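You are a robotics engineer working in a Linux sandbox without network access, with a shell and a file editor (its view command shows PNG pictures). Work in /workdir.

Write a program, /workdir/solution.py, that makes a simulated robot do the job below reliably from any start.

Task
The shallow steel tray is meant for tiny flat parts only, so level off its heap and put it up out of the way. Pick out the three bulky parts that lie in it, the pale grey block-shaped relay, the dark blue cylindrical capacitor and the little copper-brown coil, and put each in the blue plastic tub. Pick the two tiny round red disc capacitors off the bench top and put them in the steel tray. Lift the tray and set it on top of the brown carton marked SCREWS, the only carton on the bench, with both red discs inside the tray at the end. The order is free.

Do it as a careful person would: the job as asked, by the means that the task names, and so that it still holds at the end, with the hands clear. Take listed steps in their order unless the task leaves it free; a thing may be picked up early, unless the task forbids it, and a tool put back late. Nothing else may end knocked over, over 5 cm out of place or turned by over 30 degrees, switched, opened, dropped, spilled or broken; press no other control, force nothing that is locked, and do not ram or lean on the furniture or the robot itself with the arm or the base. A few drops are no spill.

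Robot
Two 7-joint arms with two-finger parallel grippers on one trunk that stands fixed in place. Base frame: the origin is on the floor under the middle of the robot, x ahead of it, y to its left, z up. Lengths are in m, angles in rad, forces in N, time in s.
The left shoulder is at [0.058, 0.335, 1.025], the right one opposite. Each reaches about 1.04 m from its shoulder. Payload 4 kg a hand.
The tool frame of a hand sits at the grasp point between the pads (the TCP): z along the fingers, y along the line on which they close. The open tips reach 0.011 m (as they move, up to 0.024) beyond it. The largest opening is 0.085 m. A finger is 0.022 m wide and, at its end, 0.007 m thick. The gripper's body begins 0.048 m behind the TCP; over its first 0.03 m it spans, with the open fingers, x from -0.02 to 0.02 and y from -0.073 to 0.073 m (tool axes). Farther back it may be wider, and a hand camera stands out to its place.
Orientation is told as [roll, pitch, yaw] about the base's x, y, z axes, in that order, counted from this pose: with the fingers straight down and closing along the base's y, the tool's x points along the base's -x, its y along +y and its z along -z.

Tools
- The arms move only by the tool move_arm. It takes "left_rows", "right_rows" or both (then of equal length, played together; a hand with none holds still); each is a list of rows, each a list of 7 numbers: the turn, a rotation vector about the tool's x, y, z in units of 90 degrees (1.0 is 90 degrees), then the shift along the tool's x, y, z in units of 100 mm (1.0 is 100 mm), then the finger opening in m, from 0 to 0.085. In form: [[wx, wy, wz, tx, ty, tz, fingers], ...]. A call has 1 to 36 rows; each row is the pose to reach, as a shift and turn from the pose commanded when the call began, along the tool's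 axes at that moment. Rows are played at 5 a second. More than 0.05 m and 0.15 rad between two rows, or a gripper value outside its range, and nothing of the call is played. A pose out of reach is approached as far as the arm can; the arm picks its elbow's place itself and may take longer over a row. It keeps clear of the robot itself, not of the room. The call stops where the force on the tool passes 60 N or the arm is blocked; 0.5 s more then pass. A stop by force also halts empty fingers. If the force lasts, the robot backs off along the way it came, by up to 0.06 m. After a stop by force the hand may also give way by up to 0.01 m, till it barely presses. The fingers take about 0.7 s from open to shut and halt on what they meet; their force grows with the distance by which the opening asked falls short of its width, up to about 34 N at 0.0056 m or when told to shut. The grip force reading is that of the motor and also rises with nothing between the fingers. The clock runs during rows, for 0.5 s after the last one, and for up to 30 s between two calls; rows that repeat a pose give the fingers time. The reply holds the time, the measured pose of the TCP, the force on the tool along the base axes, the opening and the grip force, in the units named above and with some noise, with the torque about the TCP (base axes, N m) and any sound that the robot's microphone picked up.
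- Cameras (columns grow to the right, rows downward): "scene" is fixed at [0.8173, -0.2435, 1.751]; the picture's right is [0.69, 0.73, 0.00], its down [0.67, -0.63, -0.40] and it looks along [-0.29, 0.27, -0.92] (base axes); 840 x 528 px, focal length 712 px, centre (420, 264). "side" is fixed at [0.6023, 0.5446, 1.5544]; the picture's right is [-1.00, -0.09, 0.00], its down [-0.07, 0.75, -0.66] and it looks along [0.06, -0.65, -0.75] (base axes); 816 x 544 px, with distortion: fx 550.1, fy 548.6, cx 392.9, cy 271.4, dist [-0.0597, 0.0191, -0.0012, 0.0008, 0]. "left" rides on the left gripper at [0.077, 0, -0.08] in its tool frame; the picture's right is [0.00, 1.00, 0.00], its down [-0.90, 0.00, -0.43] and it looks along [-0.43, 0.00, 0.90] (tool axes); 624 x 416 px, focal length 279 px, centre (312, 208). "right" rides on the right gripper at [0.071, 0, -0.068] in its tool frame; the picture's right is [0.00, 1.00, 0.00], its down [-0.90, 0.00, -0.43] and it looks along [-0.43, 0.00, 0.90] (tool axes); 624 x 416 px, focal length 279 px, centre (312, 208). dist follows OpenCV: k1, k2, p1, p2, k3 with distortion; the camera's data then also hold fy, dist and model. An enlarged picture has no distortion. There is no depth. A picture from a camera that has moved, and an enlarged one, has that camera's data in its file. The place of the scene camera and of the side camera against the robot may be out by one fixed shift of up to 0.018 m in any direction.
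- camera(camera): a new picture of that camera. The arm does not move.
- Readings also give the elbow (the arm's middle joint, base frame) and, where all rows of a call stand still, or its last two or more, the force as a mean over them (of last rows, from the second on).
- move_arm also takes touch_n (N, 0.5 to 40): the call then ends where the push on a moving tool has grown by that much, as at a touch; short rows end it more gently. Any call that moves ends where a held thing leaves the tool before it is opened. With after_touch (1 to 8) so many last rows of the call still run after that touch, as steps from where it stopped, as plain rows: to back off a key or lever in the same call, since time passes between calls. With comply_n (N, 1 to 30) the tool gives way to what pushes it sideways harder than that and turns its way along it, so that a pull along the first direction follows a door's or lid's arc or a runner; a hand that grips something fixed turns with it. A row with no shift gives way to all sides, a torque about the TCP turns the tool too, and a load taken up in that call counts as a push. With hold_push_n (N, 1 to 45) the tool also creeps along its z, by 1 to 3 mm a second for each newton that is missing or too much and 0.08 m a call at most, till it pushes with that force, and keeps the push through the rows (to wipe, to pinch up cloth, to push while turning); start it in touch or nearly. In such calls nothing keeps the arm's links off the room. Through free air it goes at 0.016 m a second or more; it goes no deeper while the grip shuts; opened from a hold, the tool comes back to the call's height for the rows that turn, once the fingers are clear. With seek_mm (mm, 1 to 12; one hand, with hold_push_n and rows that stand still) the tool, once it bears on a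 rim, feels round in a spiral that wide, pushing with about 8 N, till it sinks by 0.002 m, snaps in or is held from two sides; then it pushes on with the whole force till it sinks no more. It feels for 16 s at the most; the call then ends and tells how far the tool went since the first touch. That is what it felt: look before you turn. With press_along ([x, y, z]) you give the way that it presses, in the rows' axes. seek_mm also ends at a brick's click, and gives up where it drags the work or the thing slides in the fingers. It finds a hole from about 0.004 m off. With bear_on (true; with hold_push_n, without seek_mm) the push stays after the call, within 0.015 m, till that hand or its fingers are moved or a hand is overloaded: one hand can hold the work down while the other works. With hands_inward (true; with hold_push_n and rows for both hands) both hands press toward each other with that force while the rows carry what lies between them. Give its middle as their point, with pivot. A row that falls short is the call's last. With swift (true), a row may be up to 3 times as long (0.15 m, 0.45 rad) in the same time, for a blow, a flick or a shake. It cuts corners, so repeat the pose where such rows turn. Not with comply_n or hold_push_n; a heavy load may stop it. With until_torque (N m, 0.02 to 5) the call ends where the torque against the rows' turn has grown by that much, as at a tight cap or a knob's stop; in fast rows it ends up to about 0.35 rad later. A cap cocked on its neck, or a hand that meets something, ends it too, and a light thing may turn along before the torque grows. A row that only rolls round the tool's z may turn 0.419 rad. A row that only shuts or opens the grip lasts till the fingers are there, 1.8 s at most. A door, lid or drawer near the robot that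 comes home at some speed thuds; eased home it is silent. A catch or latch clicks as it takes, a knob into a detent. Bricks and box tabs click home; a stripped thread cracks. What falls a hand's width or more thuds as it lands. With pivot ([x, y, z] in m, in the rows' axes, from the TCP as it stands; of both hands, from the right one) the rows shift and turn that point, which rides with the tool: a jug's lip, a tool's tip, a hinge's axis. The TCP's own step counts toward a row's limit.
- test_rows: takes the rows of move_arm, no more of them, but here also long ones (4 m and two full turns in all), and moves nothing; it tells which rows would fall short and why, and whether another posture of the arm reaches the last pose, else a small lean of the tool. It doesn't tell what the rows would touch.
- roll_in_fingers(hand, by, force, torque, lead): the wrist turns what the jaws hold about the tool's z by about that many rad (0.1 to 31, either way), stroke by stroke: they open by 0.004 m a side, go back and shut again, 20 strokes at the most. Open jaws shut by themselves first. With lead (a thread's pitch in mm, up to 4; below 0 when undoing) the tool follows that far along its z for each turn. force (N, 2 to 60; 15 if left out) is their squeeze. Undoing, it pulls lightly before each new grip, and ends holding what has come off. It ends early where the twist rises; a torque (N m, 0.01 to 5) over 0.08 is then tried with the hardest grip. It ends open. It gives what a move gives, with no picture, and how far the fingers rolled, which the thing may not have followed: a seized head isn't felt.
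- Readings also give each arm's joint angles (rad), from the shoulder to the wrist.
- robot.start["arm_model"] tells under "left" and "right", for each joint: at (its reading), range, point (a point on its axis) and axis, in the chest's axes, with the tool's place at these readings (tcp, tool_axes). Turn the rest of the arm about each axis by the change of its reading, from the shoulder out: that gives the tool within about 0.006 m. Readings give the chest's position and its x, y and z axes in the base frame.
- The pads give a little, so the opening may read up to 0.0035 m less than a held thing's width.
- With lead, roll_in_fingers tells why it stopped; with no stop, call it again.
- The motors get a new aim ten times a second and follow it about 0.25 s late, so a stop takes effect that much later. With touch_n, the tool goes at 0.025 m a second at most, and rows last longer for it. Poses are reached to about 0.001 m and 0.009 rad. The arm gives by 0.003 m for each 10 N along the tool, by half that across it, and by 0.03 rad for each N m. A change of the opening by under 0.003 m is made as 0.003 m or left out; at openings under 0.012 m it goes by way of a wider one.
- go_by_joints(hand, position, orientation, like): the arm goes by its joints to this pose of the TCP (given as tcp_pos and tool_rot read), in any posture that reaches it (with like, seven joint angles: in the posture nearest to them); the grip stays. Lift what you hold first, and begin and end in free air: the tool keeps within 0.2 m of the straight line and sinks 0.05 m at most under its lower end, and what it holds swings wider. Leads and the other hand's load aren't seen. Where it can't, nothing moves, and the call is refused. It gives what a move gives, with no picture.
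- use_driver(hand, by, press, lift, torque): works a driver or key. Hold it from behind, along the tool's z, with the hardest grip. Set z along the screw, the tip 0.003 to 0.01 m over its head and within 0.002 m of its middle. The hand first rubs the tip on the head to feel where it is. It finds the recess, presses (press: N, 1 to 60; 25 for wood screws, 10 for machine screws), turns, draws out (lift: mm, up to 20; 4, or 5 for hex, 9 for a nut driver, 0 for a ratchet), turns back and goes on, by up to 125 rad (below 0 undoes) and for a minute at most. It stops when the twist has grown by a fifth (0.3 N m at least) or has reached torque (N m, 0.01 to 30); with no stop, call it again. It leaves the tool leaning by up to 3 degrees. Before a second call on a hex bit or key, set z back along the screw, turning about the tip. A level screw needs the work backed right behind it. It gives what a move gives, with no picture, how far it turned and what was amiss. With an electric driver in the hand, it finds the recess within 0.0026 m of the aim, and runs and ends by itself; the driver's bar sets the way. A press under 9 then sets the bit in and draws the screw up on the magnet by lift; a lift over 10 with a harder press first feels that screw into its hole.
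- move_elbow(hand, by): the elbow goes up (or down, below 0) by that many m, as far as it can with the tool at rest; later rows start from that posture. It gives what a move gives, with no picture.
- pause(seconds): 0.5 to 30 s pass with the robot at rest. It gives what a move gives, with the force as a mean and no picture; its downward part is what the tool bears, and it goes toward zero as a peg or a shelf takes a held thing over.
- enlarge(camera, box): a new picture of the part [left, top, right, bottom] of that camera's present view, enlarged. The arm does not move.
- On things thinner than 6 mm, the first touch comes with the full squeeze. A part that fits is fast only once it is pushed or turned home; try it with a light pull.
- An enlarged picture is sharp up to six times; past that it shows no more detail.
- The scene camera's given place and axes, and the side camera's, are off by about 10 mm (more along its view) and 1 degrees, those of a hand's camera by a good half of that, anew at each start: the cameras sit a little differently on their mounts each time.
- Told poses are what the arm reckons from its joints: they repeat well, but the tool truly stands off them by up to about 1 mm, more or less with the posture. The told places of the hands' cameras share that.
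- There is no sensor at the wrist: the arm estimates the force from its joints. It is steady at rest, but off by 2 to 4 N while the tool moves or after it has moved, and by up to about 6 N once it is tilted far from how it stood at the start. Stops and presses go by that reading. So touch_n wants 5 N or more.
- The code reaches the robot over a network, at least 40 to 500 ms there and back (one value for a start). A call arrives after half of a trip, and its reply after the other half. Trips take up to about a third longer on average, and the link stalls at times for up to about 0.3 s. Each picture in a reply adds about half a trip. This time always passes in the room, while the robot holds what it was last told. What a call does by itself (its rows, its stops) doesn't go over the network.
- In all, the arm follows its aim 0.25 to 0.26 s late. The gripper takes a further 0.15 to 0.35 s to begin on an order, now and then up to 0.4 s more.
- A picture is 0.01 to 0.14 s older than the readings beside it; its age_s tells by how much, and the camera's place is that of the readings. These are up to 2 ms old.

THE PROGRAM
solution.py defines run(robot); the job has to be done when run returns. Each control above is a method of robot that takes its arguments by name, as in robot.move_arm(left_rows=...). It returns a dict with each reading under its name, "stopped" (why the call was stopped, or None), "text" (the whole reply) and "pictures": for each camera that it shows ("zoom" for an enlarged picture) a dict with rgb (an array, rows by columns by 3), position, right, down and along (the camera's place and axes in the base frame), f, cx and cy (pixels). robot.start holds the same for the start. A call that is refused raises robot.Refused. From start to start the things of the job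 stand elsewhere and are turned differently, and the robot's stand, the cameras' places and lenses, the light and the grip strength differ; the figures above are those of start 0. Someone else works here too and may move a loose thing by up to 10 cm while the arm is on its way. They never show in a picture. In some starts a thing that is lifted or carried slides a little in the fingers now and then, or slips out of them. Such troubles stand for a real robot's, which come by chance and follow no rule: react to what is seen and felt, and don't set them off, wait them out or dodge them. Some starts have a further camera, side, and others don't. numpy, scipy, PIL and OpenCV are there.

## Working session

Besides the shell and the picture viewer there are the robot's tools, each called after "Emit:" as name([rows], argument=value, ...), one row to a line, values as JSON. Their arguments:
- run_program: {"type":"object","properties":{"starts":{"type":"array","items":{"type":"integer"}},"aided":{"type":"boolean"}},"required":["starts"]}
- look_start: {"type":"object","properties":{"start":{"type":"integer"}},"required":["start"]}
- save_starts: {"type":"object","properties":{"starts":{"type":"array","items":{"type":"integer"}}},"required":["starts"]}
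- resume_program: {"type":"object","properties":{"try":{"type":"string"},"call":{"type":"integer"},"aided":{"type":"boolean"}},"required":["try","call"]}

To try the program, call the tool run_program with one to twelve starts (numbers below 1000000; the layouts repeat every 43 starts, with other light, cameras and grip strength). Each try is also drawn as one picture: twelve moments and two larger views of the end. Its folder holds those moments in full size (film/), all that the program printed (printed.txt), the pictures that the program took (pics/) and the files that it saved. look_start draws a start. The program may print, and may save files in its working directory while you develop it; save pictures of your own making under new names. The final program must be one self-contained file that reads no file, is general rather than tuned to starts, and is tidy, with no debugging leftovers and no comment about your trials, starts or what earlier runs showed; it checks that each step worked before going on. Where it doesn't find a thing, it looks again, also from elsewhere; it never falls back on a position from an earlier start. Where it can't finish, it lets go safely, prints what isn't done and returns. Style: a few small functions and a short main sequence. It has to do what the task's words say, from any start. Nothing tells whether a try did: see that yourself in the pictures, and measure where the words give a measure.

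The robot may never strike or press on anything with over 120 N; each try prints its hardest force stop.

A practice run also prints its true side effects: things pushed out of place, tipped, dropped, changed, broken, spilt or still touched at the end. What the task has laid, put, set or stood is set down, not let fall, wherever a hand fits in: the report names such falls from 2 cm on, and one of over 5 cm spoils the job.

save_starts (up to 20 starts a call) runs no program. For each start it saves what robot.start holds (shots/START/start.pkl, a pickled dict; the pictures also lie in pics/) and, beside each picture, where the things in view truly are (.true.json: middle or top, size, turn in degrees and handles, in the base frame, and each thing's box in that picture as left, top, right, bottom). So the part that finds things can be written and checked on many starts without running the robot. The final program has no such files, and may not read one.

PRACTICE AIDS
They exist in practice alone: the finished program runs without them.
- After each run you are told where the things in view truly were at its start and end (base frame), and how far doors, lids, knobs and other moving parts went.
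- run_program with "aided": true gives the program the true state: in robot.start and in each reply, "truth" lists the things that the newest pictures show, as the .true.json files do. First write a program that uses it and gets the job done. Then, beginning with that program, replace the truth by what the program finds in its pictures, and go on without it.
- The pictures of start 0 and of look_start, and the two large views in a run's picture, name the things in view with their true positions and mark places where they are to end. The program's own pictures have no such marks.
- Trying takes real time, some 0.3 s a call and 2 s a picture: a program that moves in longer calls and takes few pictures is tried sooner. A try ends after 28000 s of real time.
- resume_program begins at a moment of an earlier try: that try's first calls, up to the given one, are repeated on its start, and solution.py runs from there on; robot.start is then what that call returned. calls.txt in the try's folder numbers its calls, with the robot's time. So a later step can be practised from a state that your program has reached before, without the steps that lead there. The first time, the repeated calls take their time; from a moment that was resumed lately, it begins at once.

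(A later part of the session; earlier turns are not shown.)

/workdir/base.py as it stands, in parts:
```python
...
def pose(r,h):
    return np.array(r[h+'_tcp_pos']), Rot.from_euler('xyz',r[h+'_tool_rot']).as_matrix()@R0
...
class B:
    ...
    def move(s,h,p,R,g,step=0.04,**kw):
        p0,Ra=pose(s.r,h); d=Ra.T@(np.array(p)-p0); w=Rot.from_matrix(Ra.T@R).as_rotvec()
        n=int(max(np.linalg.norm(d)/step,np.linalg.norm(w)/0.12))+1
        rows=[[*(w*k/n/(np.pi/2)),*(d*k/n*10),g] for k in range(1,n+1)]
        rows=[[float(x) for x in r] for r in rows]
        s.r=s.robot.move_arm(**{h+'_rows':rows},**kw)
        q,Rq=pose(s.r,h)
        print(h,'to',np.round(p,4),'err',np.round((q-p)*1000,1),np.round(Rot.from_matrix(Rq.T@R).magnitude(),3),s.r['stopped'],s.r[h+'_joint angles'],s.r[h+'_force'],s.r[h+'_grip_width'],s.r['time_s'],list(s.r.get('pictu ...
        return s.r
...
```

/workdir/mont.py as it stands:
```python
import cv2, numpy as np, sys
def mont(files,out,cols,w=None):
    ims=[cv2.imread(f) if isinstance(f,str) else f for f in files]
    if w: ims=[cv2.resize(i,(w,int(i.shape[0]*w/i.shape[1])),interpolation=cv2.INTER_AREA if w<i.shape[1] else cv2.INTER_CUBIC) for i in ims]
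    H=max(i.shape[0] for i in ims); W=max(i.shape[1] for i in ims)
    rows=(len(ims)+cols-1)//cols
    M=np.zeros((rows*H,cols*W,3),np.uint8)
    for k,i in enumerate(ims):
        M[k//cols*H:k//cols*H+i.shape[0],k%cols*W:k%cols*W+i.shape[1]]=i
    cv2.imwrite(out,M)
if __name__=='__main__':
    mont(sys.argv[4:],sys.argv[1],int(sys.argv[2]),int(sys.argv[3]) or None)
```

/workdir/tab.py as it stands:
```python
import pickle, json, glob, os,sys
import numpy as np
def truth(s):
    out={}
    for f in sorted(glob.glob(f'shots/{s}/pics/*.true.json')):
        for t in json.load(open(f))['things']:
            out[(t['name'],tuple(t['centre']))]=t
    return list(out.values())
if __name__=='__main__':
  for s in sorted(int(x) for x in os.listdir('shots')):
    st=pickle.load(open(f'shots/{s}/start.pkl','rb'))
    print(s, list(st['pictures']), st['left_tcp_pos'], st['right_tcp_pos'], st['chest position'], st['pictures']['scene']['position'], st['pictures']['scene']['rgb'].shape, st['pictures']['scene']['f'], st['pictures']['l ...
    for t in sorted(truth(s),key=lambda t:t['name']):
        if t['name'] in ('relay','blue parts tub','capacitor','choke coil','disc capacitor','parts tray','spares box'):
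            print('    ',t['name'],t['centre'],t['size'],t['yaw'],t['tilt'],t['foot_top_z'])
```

View /tmp/m.png

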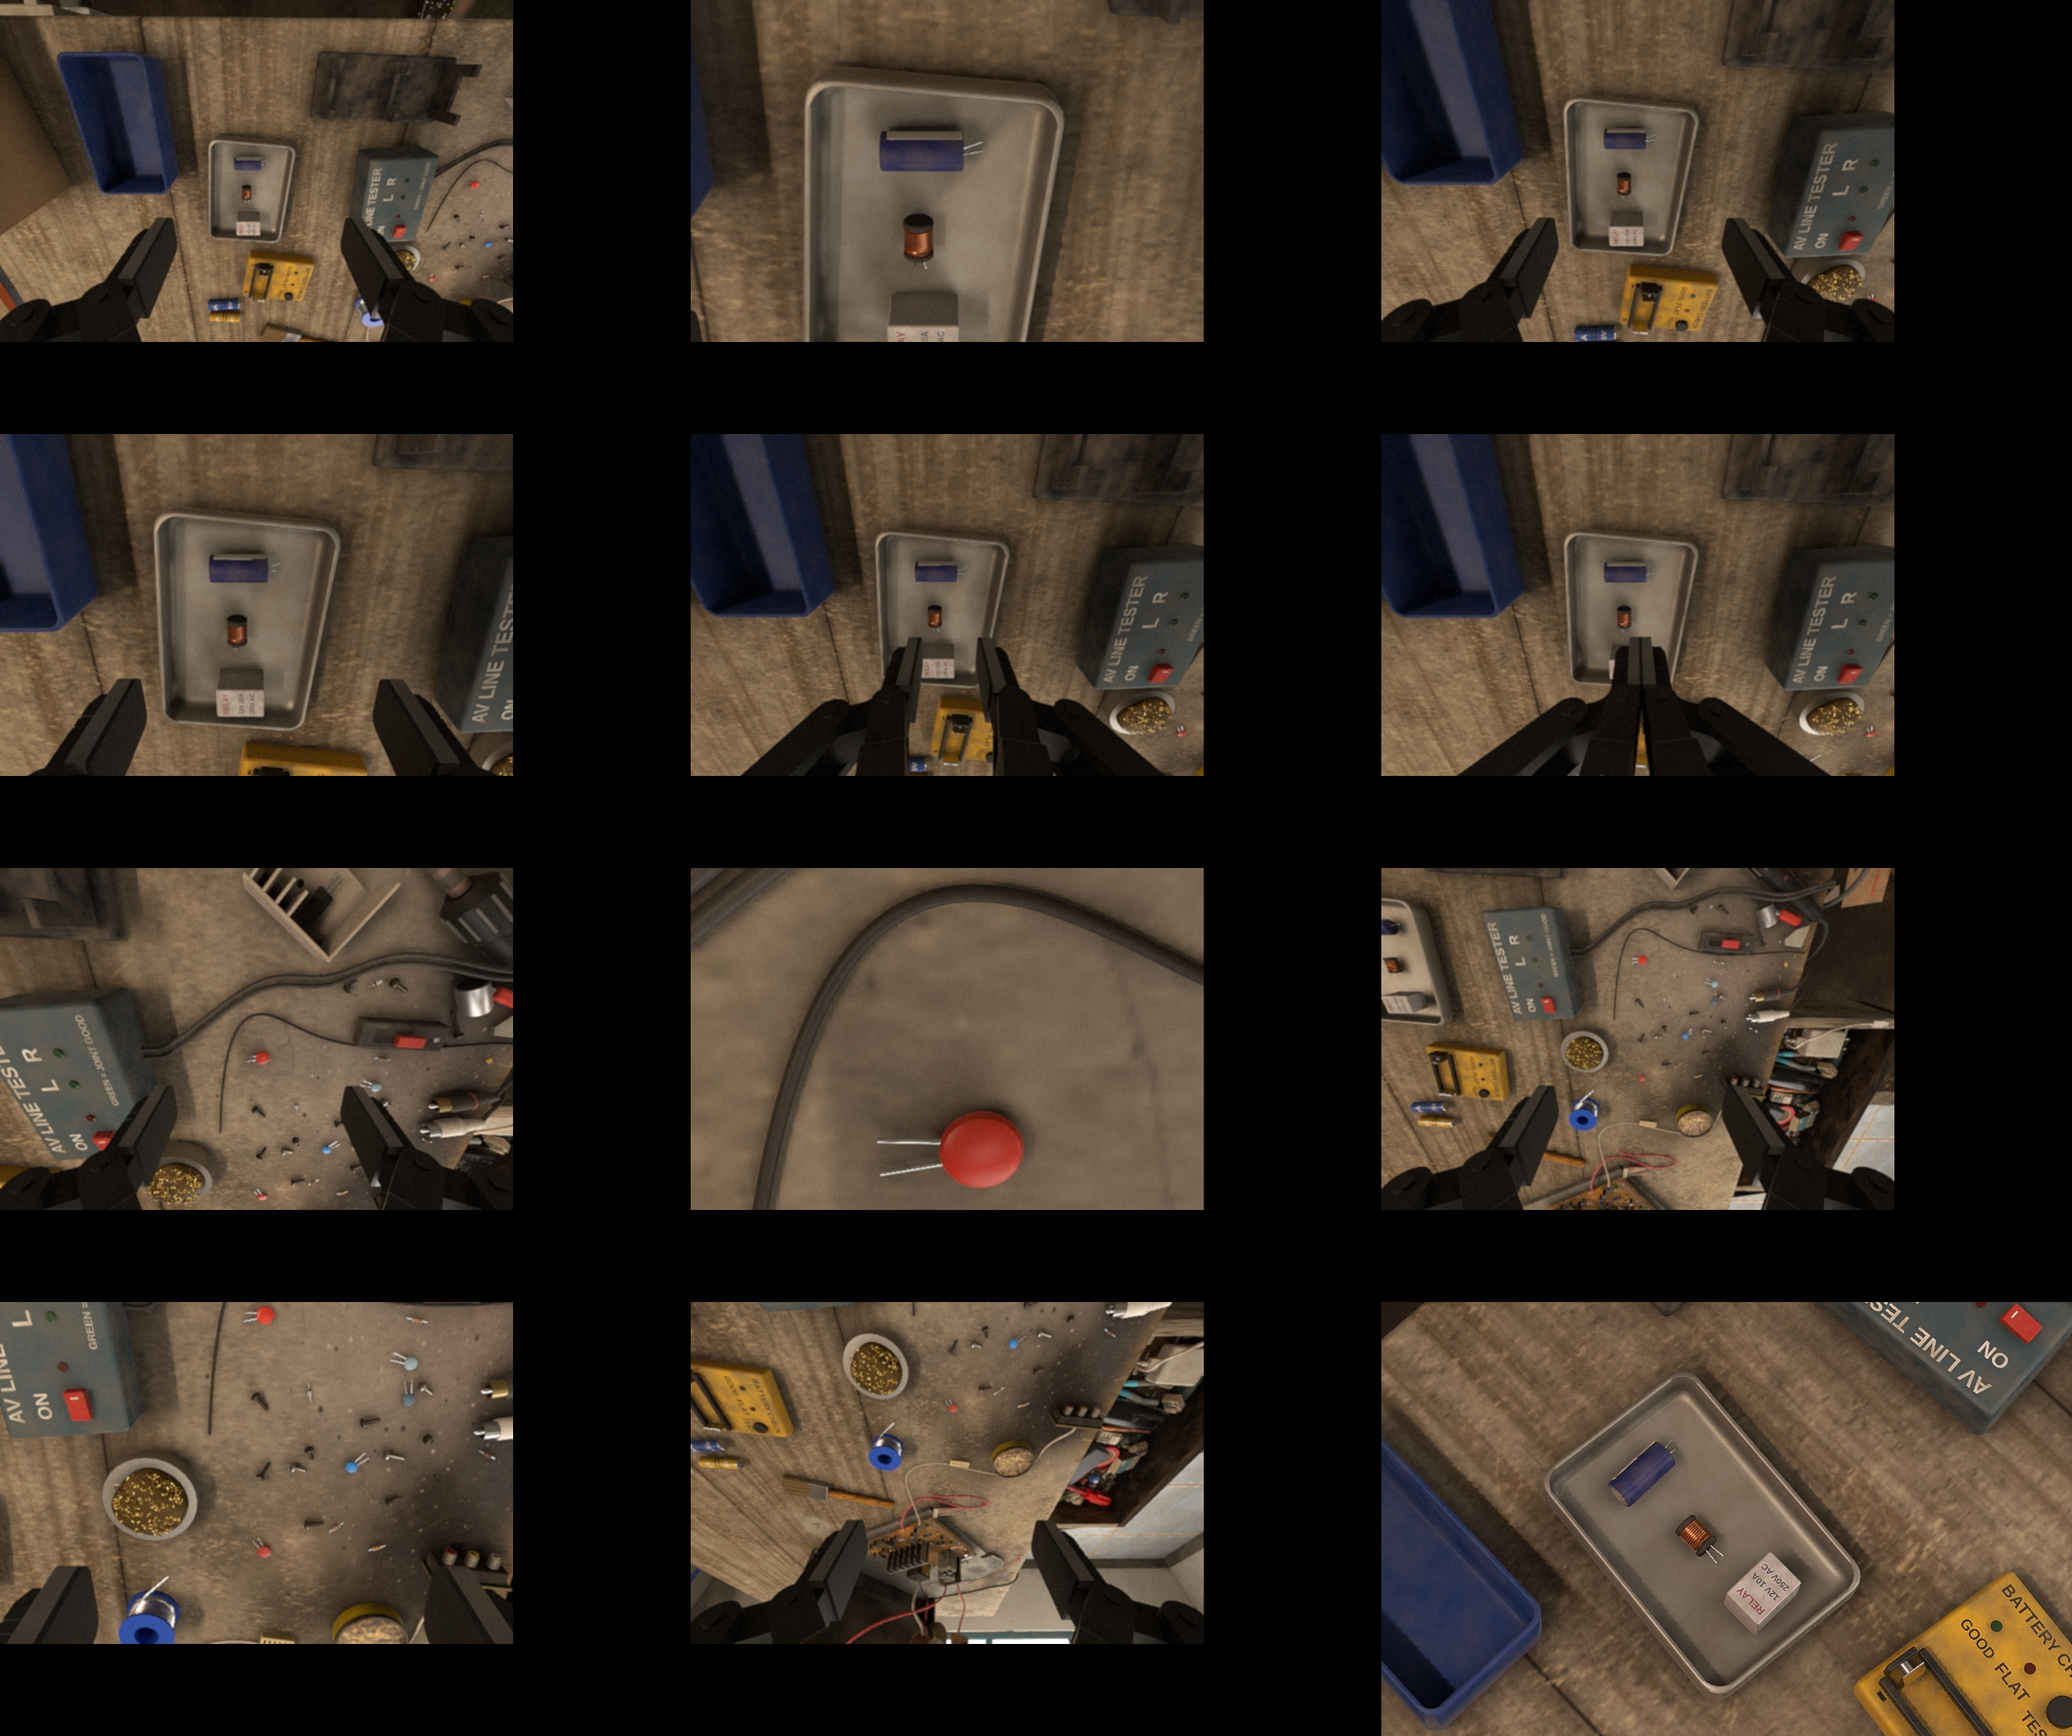

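```bash
cd /workdir; cat > t1.py <<'E'
from tab import *
from base import *
from mont import mont
import collections
C=collections.Counter()
for s in range(60):
    st=pickle.load(open(f'shots/{s}/start.pkl','rb'))
    o=[]
    for h in ('left','right'):
        p,R=pose(st,h); c=st['pictures'][h]
        o+=[tuple(np.round(R.T@(c['position']-p),3)),tuple(np.round(R.T@c['along'],2)),c['f'],c['rgb'].shape,'dist' in c]
    C[str([ [float(y) for y in x] if isinstance(x,tuple) else x for x in o]).replace('-0.0,','0.0,')]+=1
    C['scene dist',('dist' in st['pictures']['scene'])]+=1
for k,v in C.items(): print(v,k)
ims=[]
for s in range(43):
    best=None
    for d in [t for t in truth(s) if t['name']=='disc capacitor']:
        cands=[]
        for ss in (s,s+43):
          if ss>=60: continue
          st=pickle.load(open(f'shots/{ss}/start.pkl','rb'))
          for cn in ('scene','side'):
            c=st['pictures'][cn]; v=np.array(d['centre'])-c['position']; cands.append((-v[2]/np.linalg.norm(v)**2*c['f'],ss,cn,c))
        cands.sort(key=lambda x:-x[0]); c=cands[0][3]
        g=np.linspace(-.06,.06,140); X,Y=np.meshgrid(g,g,indexing='ij')
        P=np.stack([X+d['centre'][0],Y+d['centre'][1],0*X+.762],-1)-c['position']
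        z=P@c['along']; u=c['f']*(P@c['right'])/z+c['cx']; v=c['f']*(P@c['down'])/z+c['cy']
        im=cv2.remap(c['rgb'][...,::-1].copy(),u.astype('f4'),v.astype('f4'),cv2.INTER_CUBIC)
        cv2.putText(im,f"{s} t{d['tilt']}",(2,12),0,.45,(0,255,255)); ims.append(im)
mont(ims,'/tmp/m.png',11)
E
python3 t1.py
```

```text
1 [[0.078, 0.0, -0.08], [-0.43, 0.0, 0.9], 279.0, [416.0, 624.0, 3.0], False, [0.072, 0.0, -0.068], [-0.43, 0.0, 0.9], 279.0, [416.0, 624.0, 3.0], False]
60 ('scene dist', False)
6 [[0.076, 0.0, -0.08], [-0.43, 0.0, 0.9], 279.0, [416.0, 624.0, 3.0], False, [0.077, 0.0, -0.08], [-0.43, 0.0, 0.9], 279.0, [416.0, 624.0, 3.0], False]
1 [[0.078, 0.001, -0.08], [-0.43, 0.0, 0.9], 279.0, [416.0, 624.0, 3.0], False, [0.077, 0.0, -0.08], [-0.43, 0.0, 0.9], 279.0, [416.0, 624.0, 3.0], False]
1 [[0.076, -0.001, -0.08], [-0.43, 0.0, 0.9], 279.0, [416.0, 624.0, 3.0], False, [0.078, 0.0, -0.08], [-0.43, 0.0, 0.9], 279.0, [416.0, 624.0, 3.0], False]
6 [[0.077, -0.001, -0.08], [-0.43, 0.0, 0.9], 279.0, [416.0, 624.0, 3.0], False, [0.077, 0.0, -0.08], [-0.43, 0.0, 0.9], 279.0, [416.0, 624.0, 3.0], False]
1 [[0.077, 0.0, -0.08], [-0.43, 0.0, 0.9], 279.0, [416.0, 624.0, 3.0], False, [0.077, 0.001, -0.08], [-0.43, 0.0, 0.9], 279.0, [416.0, 624.0, 3.0], False]
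28 [[0.077, 0.0, -0.08], [-0.43, 0.0, 0.9], 279.0, [416.0, 624.0, 3.0], False, [0.077, 0.0, -0.08], [-0.43, 0.0, 0.9], 279.0, [416.0, 624.0, 3.0], False]
1 [[0.076, 0.0, -0.081], [-0.43, 0.0, 0.9], 279.0, [416.0, 624.0, 3.0], False, [0.077, 0.0, -0.08], [-0.43, 0.0, 0.9], 279.0, [416.0, 624.0, 3.0], False]
3 [[0.077, 0.001, -0.08], [-0.43, 0.0, 0.9], 279.0, [416.0, 624.0, 3.0], False, [0.077, 0.0, -0.08], [-0.43, 0.0, 0.9], 279.0, [416.0, 624.0, 3.0], False]
5 [[0.078, 0.0, -0.08], [-0.43, 0.0, 0.9], 279.0, [416.0, 624.0, 3.0], False, [0.077, 0.0, -0.08], [-0.43, 0.0, 0.9], 279.0, [416.0, 624.0, 3.0], False]
1 [[0.078, 0.0, -0.081], [-0.43, 0.0, 0.9], 279.0, [416.0, 624.0, 3.0], False, [0.077, 0.0, -0.08], [-0.43, 0.0, 0.9], 279.0, [416.0, 624.0, 3.0], False]
1 [[0.078, 0.0, -0.08], [-0.43, 0.0, 0.9], 279.0, [416.0, 624.0, 3.0], False, [0.077, 0.0, -0.079], [-0.43, 0.0, 0.9], 279.0, [416.0, 624.0, 3.0], False]
2 [[0.077, 0.0, -0.08], [-0.43, 0.0, 0.9], 279.0, [416.0, 624.0, 3.0], False, [0.076, 0.0, -0.078], [-0.43, 0.0, 0.9], 279.0, [416.0, 624.0, 3.0], False]
1 [[0.077, -0.001, -0.081], [-0.43, 0.0, 0.9], 279.0, [416.0, 624.0, 3.0], False, [0.077, 0.0, -0.08], [-0.43, 0.0, 0.9], 279.0, [416.0, 624.0, 3.0], False]
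1 [[0.077, 0.0, -0.081], [-0.43, 0.0, 0.9], 279.0, [416.0, 624.0, 3.0], False, [0.077, 0.0, -0.08], [-0.43, 0.0, 0.9], 279.0, [416.0, 624.0, 3.0], False]
1 [[0.077, 0.0, -0.08], [-0.43, 0.0, 0.9], 279.0, [416.0, 624.0, 3.0], False, [0.079, 0.0, -0.079], [-0.43, 0.0, 0.9], 279.0, [416.0, 624.0, 3.0], False]
```

View /tmp/m.png

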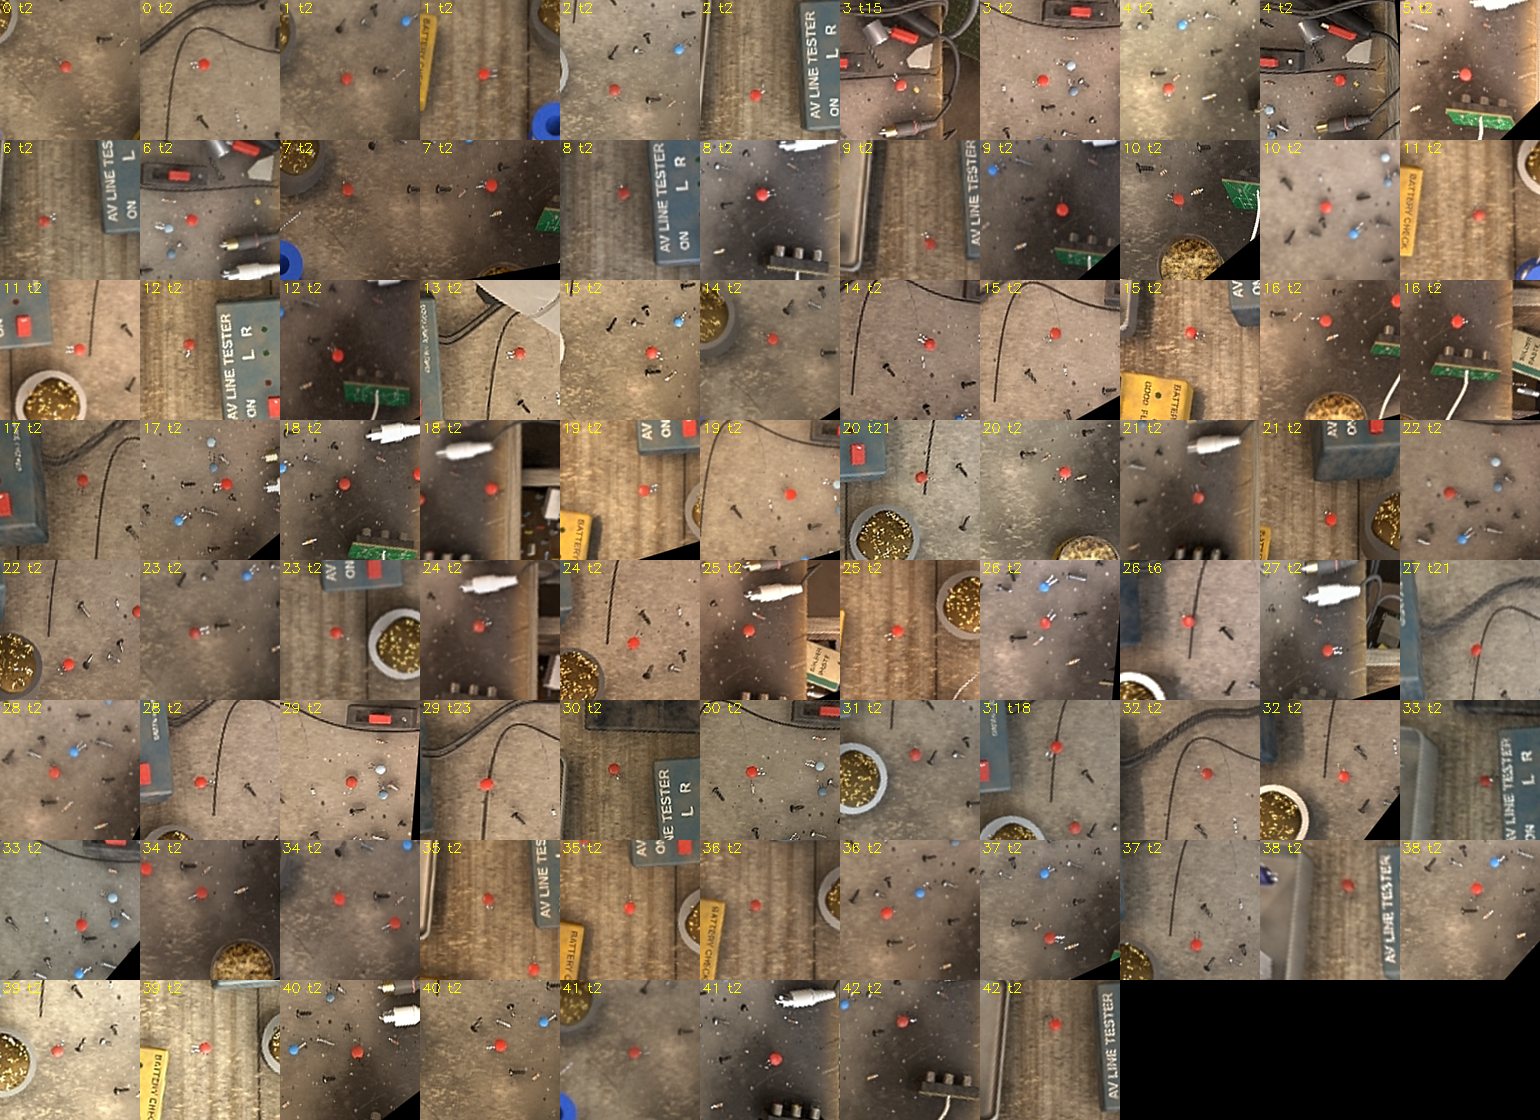

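```bash
cd /workdir; cat > base.py <<'E'
import numpy as np, cv2, pickle, os
from scipy.spatial.transform import Rotation as Rot
R0=np.diag([-1.,1,-1])
SH={'left':np.array([.058,.335,1.025]),'right':np.array([.058,-.335,1.025])}
def pose(r,h):
    return np.array(r[h+'_tcp_pos']), Rot.from_euler('xyz',r[h+'_tool_rot']).as_matrix()@R0
def ori(yaw=0,tilt=0,az=0):
    a=np.radians(az)
    return Rot.from_rotvec(np.radians(tilt)*np.array([np.sin(a),-np.cos(a),0])).as_matrix()@Rot.from_euler('z',yaw,degrees=True).as_matrix()@R0
def split(h,p,R):
    ax=np.cross([0,0,-1],R[:,2]); n=np.linalg.norm(ax); lean=ax/max(n,1e-9)*np.arctan2(n,-R[2,2])
    M=Rot.from_rotvec(-lean).as_matrix()@R@R0; yaw=np.arctan2(M[1,0],M[0,0])
    s=1 if h=='left' else -1; az=np.arctan2(*(p-SH[h])[1::-1])
    yaw=az+s*((s*(yaw-az)+.35)%(2*np.pi)-.35)
    return np.r_[p,lean[:2],yaw]
def join(v): return v[:3],Rot.from_rotvec([v[3],v[4],0]).as_matrix()@Rot.from_rotvec([0,0,v[5]]).as_matrix()@R0
def azim(h,p): return np.degrees(np.arctan2(*(np.array(p)-SH[h])[1::-1]))
def reach(h,p,R): return np.linalg.norm(np.array(p)-.3095*R[:,2]-SH[h])
def leaned(h,p,yaw):
    for t in range(60):
        R=ori(yaw,t,azim(h,p))
        if reach(h,p,R)<.72: return R
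def proj(c,P):
    P=np.array(P)-c['position']; z=P@c['along']; return np.stack([c['f']*(P@c['right'])/z+c['cx'],c['f']*(P@c['down'])/z+c['cy']],-1)
class B:
    def __init__(s,robot): s.robot=robot; s.r=robot.start; s.log=[]
    def move(s,h,p,R,g,step=0.04,hold=2,quiet=False,**kw):
        p=np.array(p,float); a=split(h,*pose(s.r,h)); b=split(h,p,R)
        n=int(max(np.linalg.norm((b-a)[:3])/step,np.linalg.norm((b-a)[3:])/0.12))+1
        P=[join(a+(b-a)*k/n) for k in range(1,n+1)]; P+=[P[-1]]*hold
        while P:
            p0,Ra=pose(s.r,h)
            rows=[[*map(float,Rot.from_matrix(Ra.T@Rk).as_rotvec()/(np.pi/2)),*map(float,Ra.T@(pk-p0)*10),float(g)] for pk,Rk in P[:36]]; P=P[36:]
            s.r=s.robot.move_arm(**{h+'_rows':rows},**kw)
        q,Rq=pose(s.r,h)
        if not quiet: print(h,np.round(p,4),'err',np.round((q-p)*1000,1),np.round(Rot.from_matrix(Rq.T@R).magnitude(),3),s.r['stopped'],'F',s.r[h+'_force'],'w',s.r[h+'_grip_width'],s.r[h+'_grip_force'],'t',s.r['time_s'],[l for l in s.r['text'].split('\n') if not l.startswith(('left_','right_','chest','time_s','left joints','right joints'))])
        return s.r
    def pic(s,c,box=None,tag=''):
        r=s.robot.camera(camera=c) if box is None else s.robot.enlarge(camera=c,box=[int(x) for x in box])
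        r['pic']=list(r['pictures'].values())[0]; r['cam']=c; r['read']=s.r; r['tag']=tag
        s.log.append(r); return r
    def zoom(s,c,P,k=4,tag=''):
        if c in SH:
            p,R=pose(s.r,c); p0,Ra=pose(s.robot.start,c); c0=s.robot.start['pictures'][c]; M=R@Ra.T
            cam=dict(c0,position=p+M@(c0['position']-p0),**{a:M@c0[a] for a in('right','down','along')})
        else: cam=s.robot.start['pictures'][c]
        H,W=cam['rgb'].shape[:2]; u=proj(cam,P); hw=np.array([W,H])/2/k; u=np.clip(u,hw,np.array([W,H])-hw)
        return s.pic(c,[*(u-hw),*(u+hw)],tag)
    def save(s): pickle.dump(s.log,open('log.pkl','wb'))
def things(r,n): return [t for t in r['truth'] if t['name']==n]
E
cat base.py > solution.py; cat >> solution.py <<'E'
def run(robot):
    b=B(robot)
    b.move('right',[0.45,-0.4,1.1],ori(-20),0.085)
    p=np.array([.72,.2,.86]); R=ori(36,24,36)
    for g in (.085,.04,.016,0):
        b.move('left',p,R,g,hold=5); b.zoom('scene',p-.05*R[:,2],2.5,'shape')
    R=ori(126,24,36)
    b.move('left',p,R,.016,hold=5); b.zoom('scene',p-.08*R[:,2],2,'shape')
    for h,s,c in (('left',1,np.array([.75,.25,.76])),('right',-1,np.array([.7,-.1,.76]))):
        az=azim(h,c)
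        for yaw,t,d in ((60,5,.3),(120,15,.24),(180,25,.3),(180,5,.2),(240,15,.3),(290,5,.24)):
            R=ori(az+s*yaw,t,az); p=c-R@(np.array([.077,0,-.08])+d*np.array([-.43*.6,0,.966]))
            print(reach(h,p,R))
            b.move(h,p,R,.085); print(b.r[h+'_joint angles']); b.pic(h,tag='cal')
        b.move(h,[.45,s*.4,1.05],ori(s*180),.085)
    b.save()
E
```

```text
(no output)
```

Emit:
run_program(starts=[53], aided=true)

```text
start 53: the program ran to its end; ended at 57 s after 37 calls; force stops 0; side effects: none; picture: runs/005_start53/film.png
truly, at the start (base frame, m): relay middle [0.72, -0.01, 0.775], turned 180.0 degrees; blue parts tub middle [0.781, -0.15, 0.78], turned 123.0 degrees; capacitor middle [0.642, -0.006, 0.771], turned -90.0 degrees; choke coil middle [0.684, -0.012, 0.77], turned 180.0 degrees; disc capacitor middle [0.837, 0.324, 0.762], turned -102.0 degrees; parts tray middle [0.68, -0.01, 0.77], turned 175.0 degrees; disc capacitor middle [0.74, 0.293, 0.762], turned -147.0 degrees; spares box middle [0.594, -0.201, 0.805], turned -16.0 degrees; far socket switch middle [0.523, 0.345, 0.798], turned to -10.0 degrees (shut -10.0, open 10.0); iron rest middle [0.565, 0.12, 0.782], turned -92.0 degrees; black plug adapter middle [0.514, 0.401, 0.812], turned -120.0 degrees; heat sink middle [0.574, 0.284, 0.775], turned -130.0 degrees; middle socket switch middle [0.546, 0.383, 0.798], turned to -10.0 degrees (shut -10.0, open 10.0); extension board middle [0.529, 0.392, 0.778], turned -120.0 degrees; orange iron plug middle [0.54, 0.434, 0.808], turned -120.0 degrees; near socket switch middle [0.567, 0.419, 0.798], turned to -10.0 degrees (shut -10.0, open 10.0)
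truly, at the end (base frame, m): relay middle [0.72, -0.01, 0.775], turned 180.0 degrees; blue parts tub middle [0.781, -0.15, 0.78], turned 123.0 degrees; capacitor middle [0.642, -0.006, 0.771], turned -90.0 degrees; choke coil middle [0.684, -0.012, 0.77], turned 180.0 degrees; disc capacitor middle [0.837, 0.324, 0.762], turned -102.0 degrees; parts tray middle [0.68, -0.01, 0.77], turned 175.0 degrees; disc capacitor middle [0.74, 0.293, 0.762], turned -147.0 degrees; spares box middle [0.594, -0.201, 0.805], turned -16.0 degrees; black plug adapter middle [0.514, 0.401, 0.812], turned -120.0 degrees; orange iron plug middle [0.54, 0.434, 0.808], turned -120.0 degrees; far socket switch middle [0.523, 0.345, 0.798], turned to -10.0 degrees (shut -10.0, open 10.0); middle socket switch middle [0.546, 0.383, 0.798], turned to -10.0 degrees (shut -10.0, open 10.0); near socket switch middle [0.567, 0.419, 0.798], turned to -10.0 degrees (shut -10.0, open 10.0); extension board middle [0.529, 0.392, 0.778], turned -120.0 degrees; soldering iron middle [0.571, 0.349, 0.773], turned -123.0 degrees; heat sink middle [0.574, 0.284, 0.775], turned -130.0 degrees
truly, parts that move: far socket switch turns from -10 (shut) to 10 (open) degrees: -10 at the start, -10 to -10 on the way, -10 at the end; middle socket switch turns from -10 (shut) to 10 (open) degrees: -10 at the start, -10 to -10 on the way, -10 at the end; near socket switch turns from -10 (shut) to 10 (open) degrees: -10 at the start, -10 to -10 on the way, -10 at the end; tester switch turns from -10 (shut) to 10 (open) degrees: -10 at the start, -10 to -10 on the way, -10 at the end; red slider slides from 0 (shut) to 12 (open) mm: -0 at the start, -0 to -0 on the way, -0 at the end; sprung battery contact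 slides from 0 (shut) to 4 (open) mm: -0 at the start, -0 to -0 on the way, -0 at the end; black test button slides from 0 (shut) to 1 (open) mm: -0 at the start, -0 to -0 on the way, -0 at the end
, 0.0] w 0.0163 0.0 t 9.8 []
left [0.72 0.2  0.86] err [-0.2  0.1  0. ] 0.007 None F [0.2, 0.1, -0.2] w 0.0 26.1 t 11.7 []
left [0.72 0.2  0.86] err [ 0.  -0.6  0. ] 0.003 None F [0.9, 0.8, -0.4] w 0.0161 0.0 t 16.2 []
0.6988746749706212
left [0.7316 0.2519 0.969 ] err [-0.5  1.3 -0.6] 0.001 None F [0.1, -0.7, -1.4] w 0.0852 0.1 t 19.7 []
[0.012, 0.942, -0.349, 0.654, 0.29, 1.487, 1.995]
0.5979795060112743
left [0.7054 0.2686 0.9047] err [ 0.2 -1.6  0.6] 0.007 None F [-0.1, 0.2, -0.7] w 0.0852 0.1 t 22.6 []
[0.01, 0.749, -0.148, 1.253, 0.12, 0.888, 0.997]
0.5205161724309997
left [0.6624 0.2608 0.9503] err [-0.3  0.5 -0.2] 0.006 None F [1.2, 0.0, -1.5] w 0.0852 0.0 t 25.5 []
[0.199, 0.508, 0.136, 1.609, -0.141, 0.59, 0.131]
0.65343357790507
left [0.7151 0.2543 0.8706] err [-0.3  0.2 -0.3] 0.006 None F [0.9, -0.6, 0.1] w 0.0852 0.1 t 27.2 []
[0.176, 0.92, 0.152, 0.983, -0.134, 1.161, 0.077]
0.6107074703566465
left [0.6963 0.2569 0.9627] err [ 1.2 -0.3 -0. ] 0.007 None F [0.3, -0.2, -0.8] w 0.0852 0.0 t 30.0 []
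[0.311, 0.686, 0.389, 1.206, -0.311, 1.044, -0.829]
0.6904026195499899
left [0.7402 0.2369 0.9117] err [-0.4  0.4 -0.3] 0.004 None F [1.4, -0.1, -1.2] w 0.0852 0.2 t 32.7 []
[0.309, 0.997, 0.552, 0.75, -0.469, 1.395, -1.742]
left [0.45 0.4  1.05] err [0.  0.5 0.5] 0.003 None F [0.7, -0.5, -0.8] w 0.0852 0.1 t 37.0 []
0.686263109323866
right [ 0.6825 -0.106   0.969 ] err [0.3 1.  1.6] 0.006 None F [-0.3, -0.2, 0.7] w 0.0852 0.0 t 40.0 []
[0.215, 0.894, -0.393, 0.759, 0.316, 1.436, 1.967]
0.5850732816614815
right [ 0.6607 -0.1283  0.9047] err [-0.6 -0.1  0.6] 0.008 None F [-0.7, -1.8, -0.7] w 0.0852 0.1 t 42.9 []
[0.215, 0.716, -0.182, 1.326, 0.143, 0.85, 0.981]
0.5081057005228357
right [ 0.6171 -0.1304  0.9503] err [ 0.1  0.4 -0.3] 0.004 None F [-0.8, -0.1, 0.8] w 0.0852 0.0 t 45.8 []
[0.4, 0.482, 0.086, 1.649, -0.084, 0.579, 0.077]
0.6402800849268773
right [ 0.667  -0.1121  0.8706] err [ 0.2 -0.   0. ] 0.003 None F [0.3, -0.6, 0.5] w 0.0852 0.0 t 47.5 []
[0.386, 0.881, 0.096, 1.059, -0.08, 1.117, 0.058]
0.5982463355933175
right [ 0.6493 -0.1189  0.9627] err [-0.7 -0.8 -0.3] 0.004 None F [-1.4, -0.5, -0.8] w 0.0852 0.0 t 50.4 []
[0.532, 0.639, 0.346, 1.288, -0.262, 0.99, -0.859]
0.6774257479946616
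right [ 0.6875 -0.0895  0.9117] err [ 0.4  0.7 -0.4] 0.004 None F [1.0, -0.3, -1.4] w 0.0852 0.2 t 53.0 []
[0.553, 0.953, 0.536, 0.843, -0.454, 1.347, -1.724]
right [ 0.45 -0.4   1.05] err [-1.1  0.5  0.5] 0.004 None F [1.1, -0.6, -1.2] w 0.0852 0.1 t 56.9 []
```

```bash
cd /workdir; cat > t2.py <<'E'
from base import *
from mont import mont
L=pickle.load(open('runs/005_start53/log.pkl','rb'))
ims=[]
for k,r in enumerate([r for r in L if r['tag']=='shape']):
    if k==3: continue
    p,R=pose(r['read'],'left'); c=r['pic']
    a=R[:,1] if k<4 else R[:,0]
    U,Z=np.meshgrid(np.arange(-.08,.08,.0004)+(0 if k<4 else .04),np.arange(-.14,.04,.0004))
    uv=proj(c,p+U[...,None]*a+Z[...,None]*R[:,2]).astype('f4')
    im=cv2.remap(c['rgb'][...,::-1].copy(),uv[...,0],uv[...,1],cv2.INTER_CUBIC); im=(255*(im/255)**.6).astype('u1')
    for x in range(0,400,25): im[:,x]=im[:,x]*.6+np.array([0,100,100] if x%100==0 else [0,50,0])
    for y in range(0,450,25): im[y]=im[y]*.6+np.array([0,100,100] if (y-350)%100==0 else [0,50,0])
    ims.append(im)
mont(ims,'/tmp/m.png',4)
mont([r['pic']['rgb'][...,::-1] for r in L if r['tag']=='cal'],'/tmp/m2.png',4,400)
E
python3 t2.py
```

```text
(no output)
```

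View /tmp/m.png

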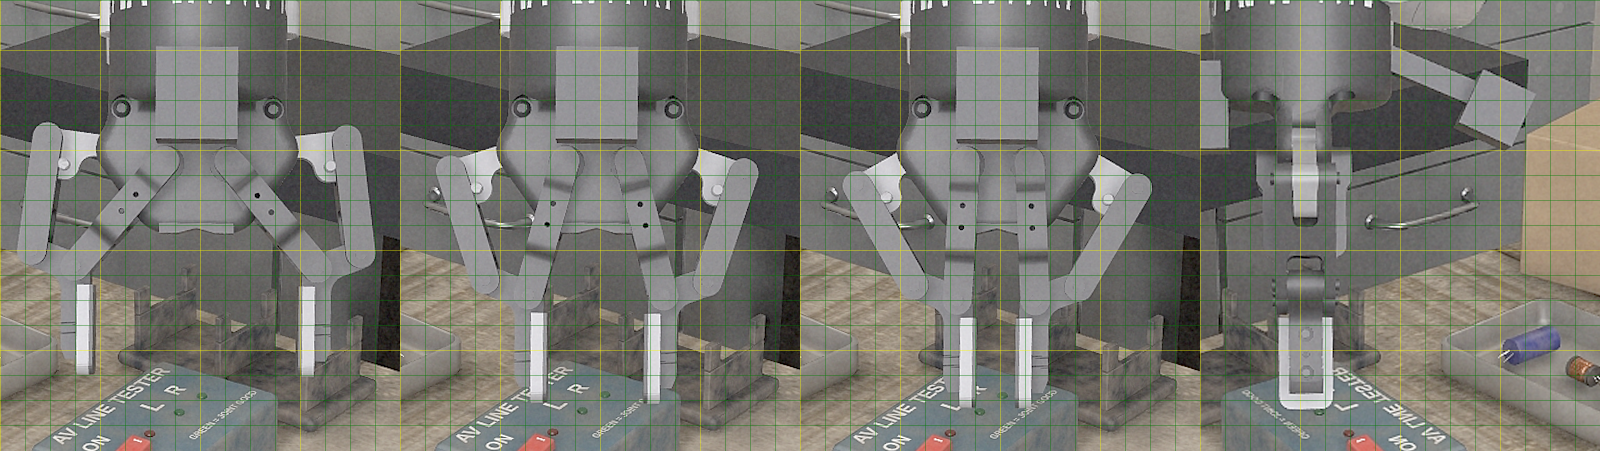

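View /tmp/m2.png

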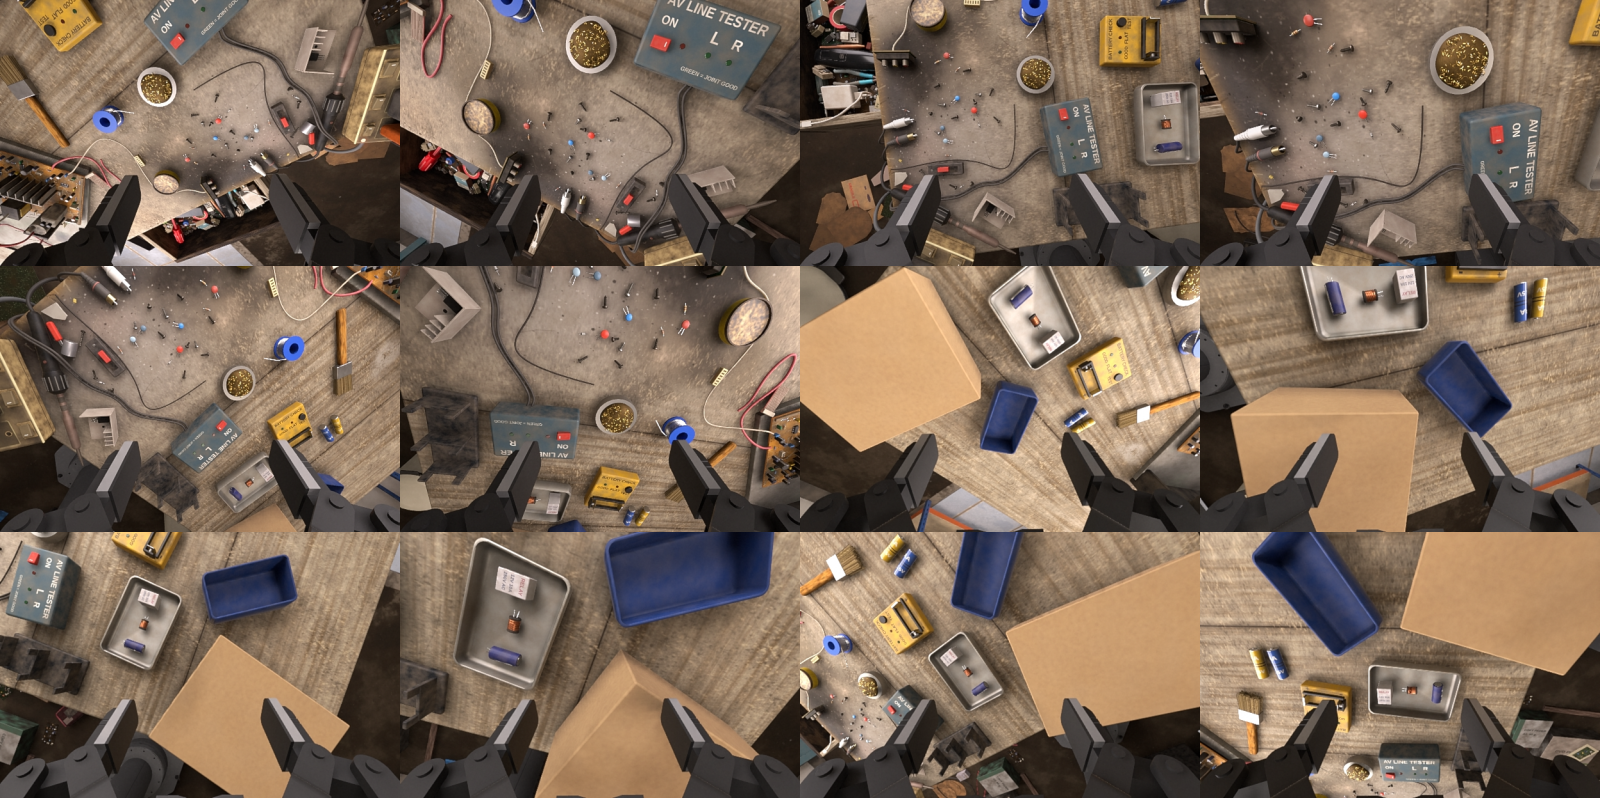

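```bash
cd /workdir; cat > t3.py <<'E'
from base import *
import itertools, time, sys
from scipy.optimize import least_squares
def axes(c): return np.stack([c['right'],c['down'],c['along']],1)
def calib(pics):
    sift=cv2.SIFT_create(3000,contrastThreshold=.015); F=[]
    for c in pics:
        g=cv2.cvtColor(c['rgb'],cv2.COLOR_RGB2GRAY); m=np.ones_like(g); m[260:]=0; m[260:,230:400]=1
        k,d=sift.detectAndCompute(g,m); uv=np.array([x.pt for x in k])
        F.append((np.c_[(uv+.25-[c['cx'],c['cy']])/c['f'],np.ones(len(uv))],d))
    I=[];D=[]
    for i,j in itertools.combinations(range(len(pics)),2):
        ms=[a for a,b in cv2.BFMatcher().knnMatch(F[i][1],F[j][1],k=2) if a.distance<.8*b.distance]
        for a in ms: I.append((i,j)); D.append((F[i][0][a.queryIdx],F[j][0][a.trainIdx]))
    I=np.array(I);D=np.array(D); A=np.array([axes(c) for c in pics]); P=np.array([c['position'] for c in pics])
    def rays(x):
        return (P+A@x[:3])[I], np.einsum('nkab,nkb->nka',(A@Rot.from_rotvec(x[3:6]).as_matrix())[I],D)
    def tri(x):
        o,d=rays(x); n=np.cross(d[:,0],d[:,1]); nn=(n*n).sum(1); b=o[:,1]-o[:,0]
        t=(np.cross(b,d[:,1])*n).sum(1)/nn
        return (b*n).sum(1)/np.sqrt(nn), o[:,0]+t[:,None]*d[:,0]
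    gap,X=tri(np.zeros(6)); ok=(abs(gap)<.025)&(X[:,2]>.6)&(X[:,2]<.9); I=I[ok];D=D[ok]
    s=least_squares(lambda x:np.r_[tri(x)[0]*1000,x[:3]/.02,x[3:]/.03],np.zeros(6),loss='cauchy',f_scale=.5,x_scale=.01)
    gap,X=tri(s.x); ok=abs(gap)<.0015; z=X[ok,2]; zs=np.arange(.6,.9,.0002); h=zs[np.argmax([np.exp(-((z-a)/.0015)**2).sum() for a in zs])]
    print(len(I),ok.sum(),np.round(s.x*1000,1),round(h,4),'med gap',np.median(abs(gap))*1000, np.bincount(I[ok].ravel()))
    def flat(x):
        o,d=rays(x); X=o+d*((x[6]-o[...,2])/d[...,2])[...,None]; return (X[:,0]-X[:,1])[:,:2].ravel()*1000
    ok&=abs(X[:,2]-h)<.003; I=I[ok];D=D[ok]
    s2=least_squares(lambda x:np.r_[flat(x),x[:3]/.02,x[3:6]/.03],np.r_[s.x,h],loss='cauchy',f_scale=.4,x_scale=.01)
    print(ok.sum(),np.round(s2.x*1000,1),np.median(abs(flat(s2.x))))
    return s2.x
if __name__=='__main__':
  L=pickle.load(open(sys.argv[1]+'/log.pkl','rb'))
  for h in SH:
    pics=[r['pic'] for r in L if r['tag']=='cal' and r['cam']==h]
    t=time.time(); x=calib(pics); print(time.time()-t)
    for sub in ([0,2,4],[1,3,5],[0,1,2,3],[2,3,4,5]): calib([pics[i] for i in sub])
E
python3 t3.py runs/005_start53
```

```text
4955 4744 [-5.5 -2.8 -2.2  4.8 17.7 -2.2] 0.7612 med gap 0.17926613721372808 [1446 1559 1917 1383 1621 1562]
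3787 [-5.300e+00 -2.900e+00 -2.000e+00  4.600e+00  1.680e+01 -6.000e-01
  7.611e+02] 0.1655299170821023
1.338855266571045
1135 1135 [ -0.3 -52.1 283.7   8.   -1.1   8.2] 0.768 med gap 0.13281491264039147 [689 875 706]
694 [ 1.000e-01 -5.280e+01  2.879e+02  5.661e+02  2.281e+02  1.800e+00
  7.674e+02] 0.17127377255363174
900 852 [-5.2 -3.4  0.4  5.  16.3  1.5] 0.7608 med gap 0.1273412194180512 [586 607 511]
791 [-5.200e+00 -3.400e+00  5.000e-01  4.800e+00  1.640e+01  1.400e+00
  7.606e+02] 0.11939708207228672
2124 2029 [-5.6 -2.9 -2.   4.8 17.9 -2.1] 0.761 med gap 0.1665286039483264 [ 985 1107 1115  851]
1633 [-5.500e+00 -2.900e+00 -1.700e+00  5.100e+00  1.720e+01 -3.000e-01
  7.611e+02] 0.14307839187915894
2217 2141 [-5.5 -3.  -2.2  4.3 17.9 -3.6] 0.761 med gap 0.19320763800008262 [1137  868 1168 1109]
1681 [ -5.2  -3.   -2.2   4.3  16.7  -1.7 761.2] 0.17603718099556964
4060 3864 [-0.1  0.6 -6.4  2.8  4.9  6.1] 0.7602 med gap 0.19999329561251292 [1119 1321 1694 1199 1329 1066]
3256 [-1.000e-01  5.000e-01 -6.400e+00  2.700e+00  5.100e+00  5.100e+00
  7.601e+02] 0.16896242900815706
1.3576459884643555
901 891 [ 2.000e-01 -5.020e+01  2.657e+02  1.870e+01 -3.520e+01  6.590e+01] 0.7578 med gap 0.16447094018041886 [524 746 512]
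358 [ 6.000e-01 -5.260e+01  2.779e+02  3.510e+01 -3.610e+01 -1.400e+00
  7.541e+02] 0.15031554954312437
605 569 [ 0.3  0.2 -4.8  3.3  2.8  9.2] 0.7592 med gap 0.1252293423981731 [412 421 305]
543 [ 2.000e-01  1.000e-01 -5.100e+00  2.900e+00  2.900e+00  9.100e+00
  7.592e+02] 0.11062249648371991
1972 1897 [-0.2 -0.1 -6.5  1.   5.6  5.8] 0.7596 med gap 0.16044518778967276 [ 874 1010 1118  792]
1605 [-1.000e-01  1.000e-01 -6.400e+00  1.300e+00  5.300e+00  5.300e+00
  7.598e+02] 0.14928393212450264
1893 1798 [ 0.   1.3 -6.6  4.9  4.5  4.8] 0.7602 med gap 0.1942946798819015 [ 960  792 1036  808]
1516 [-2.000e-01  9.000e-01 -6.300e+00  3.600e+00  5.400e+00  5.400e+00
  7.602e+02] 0.1645443831478216
```

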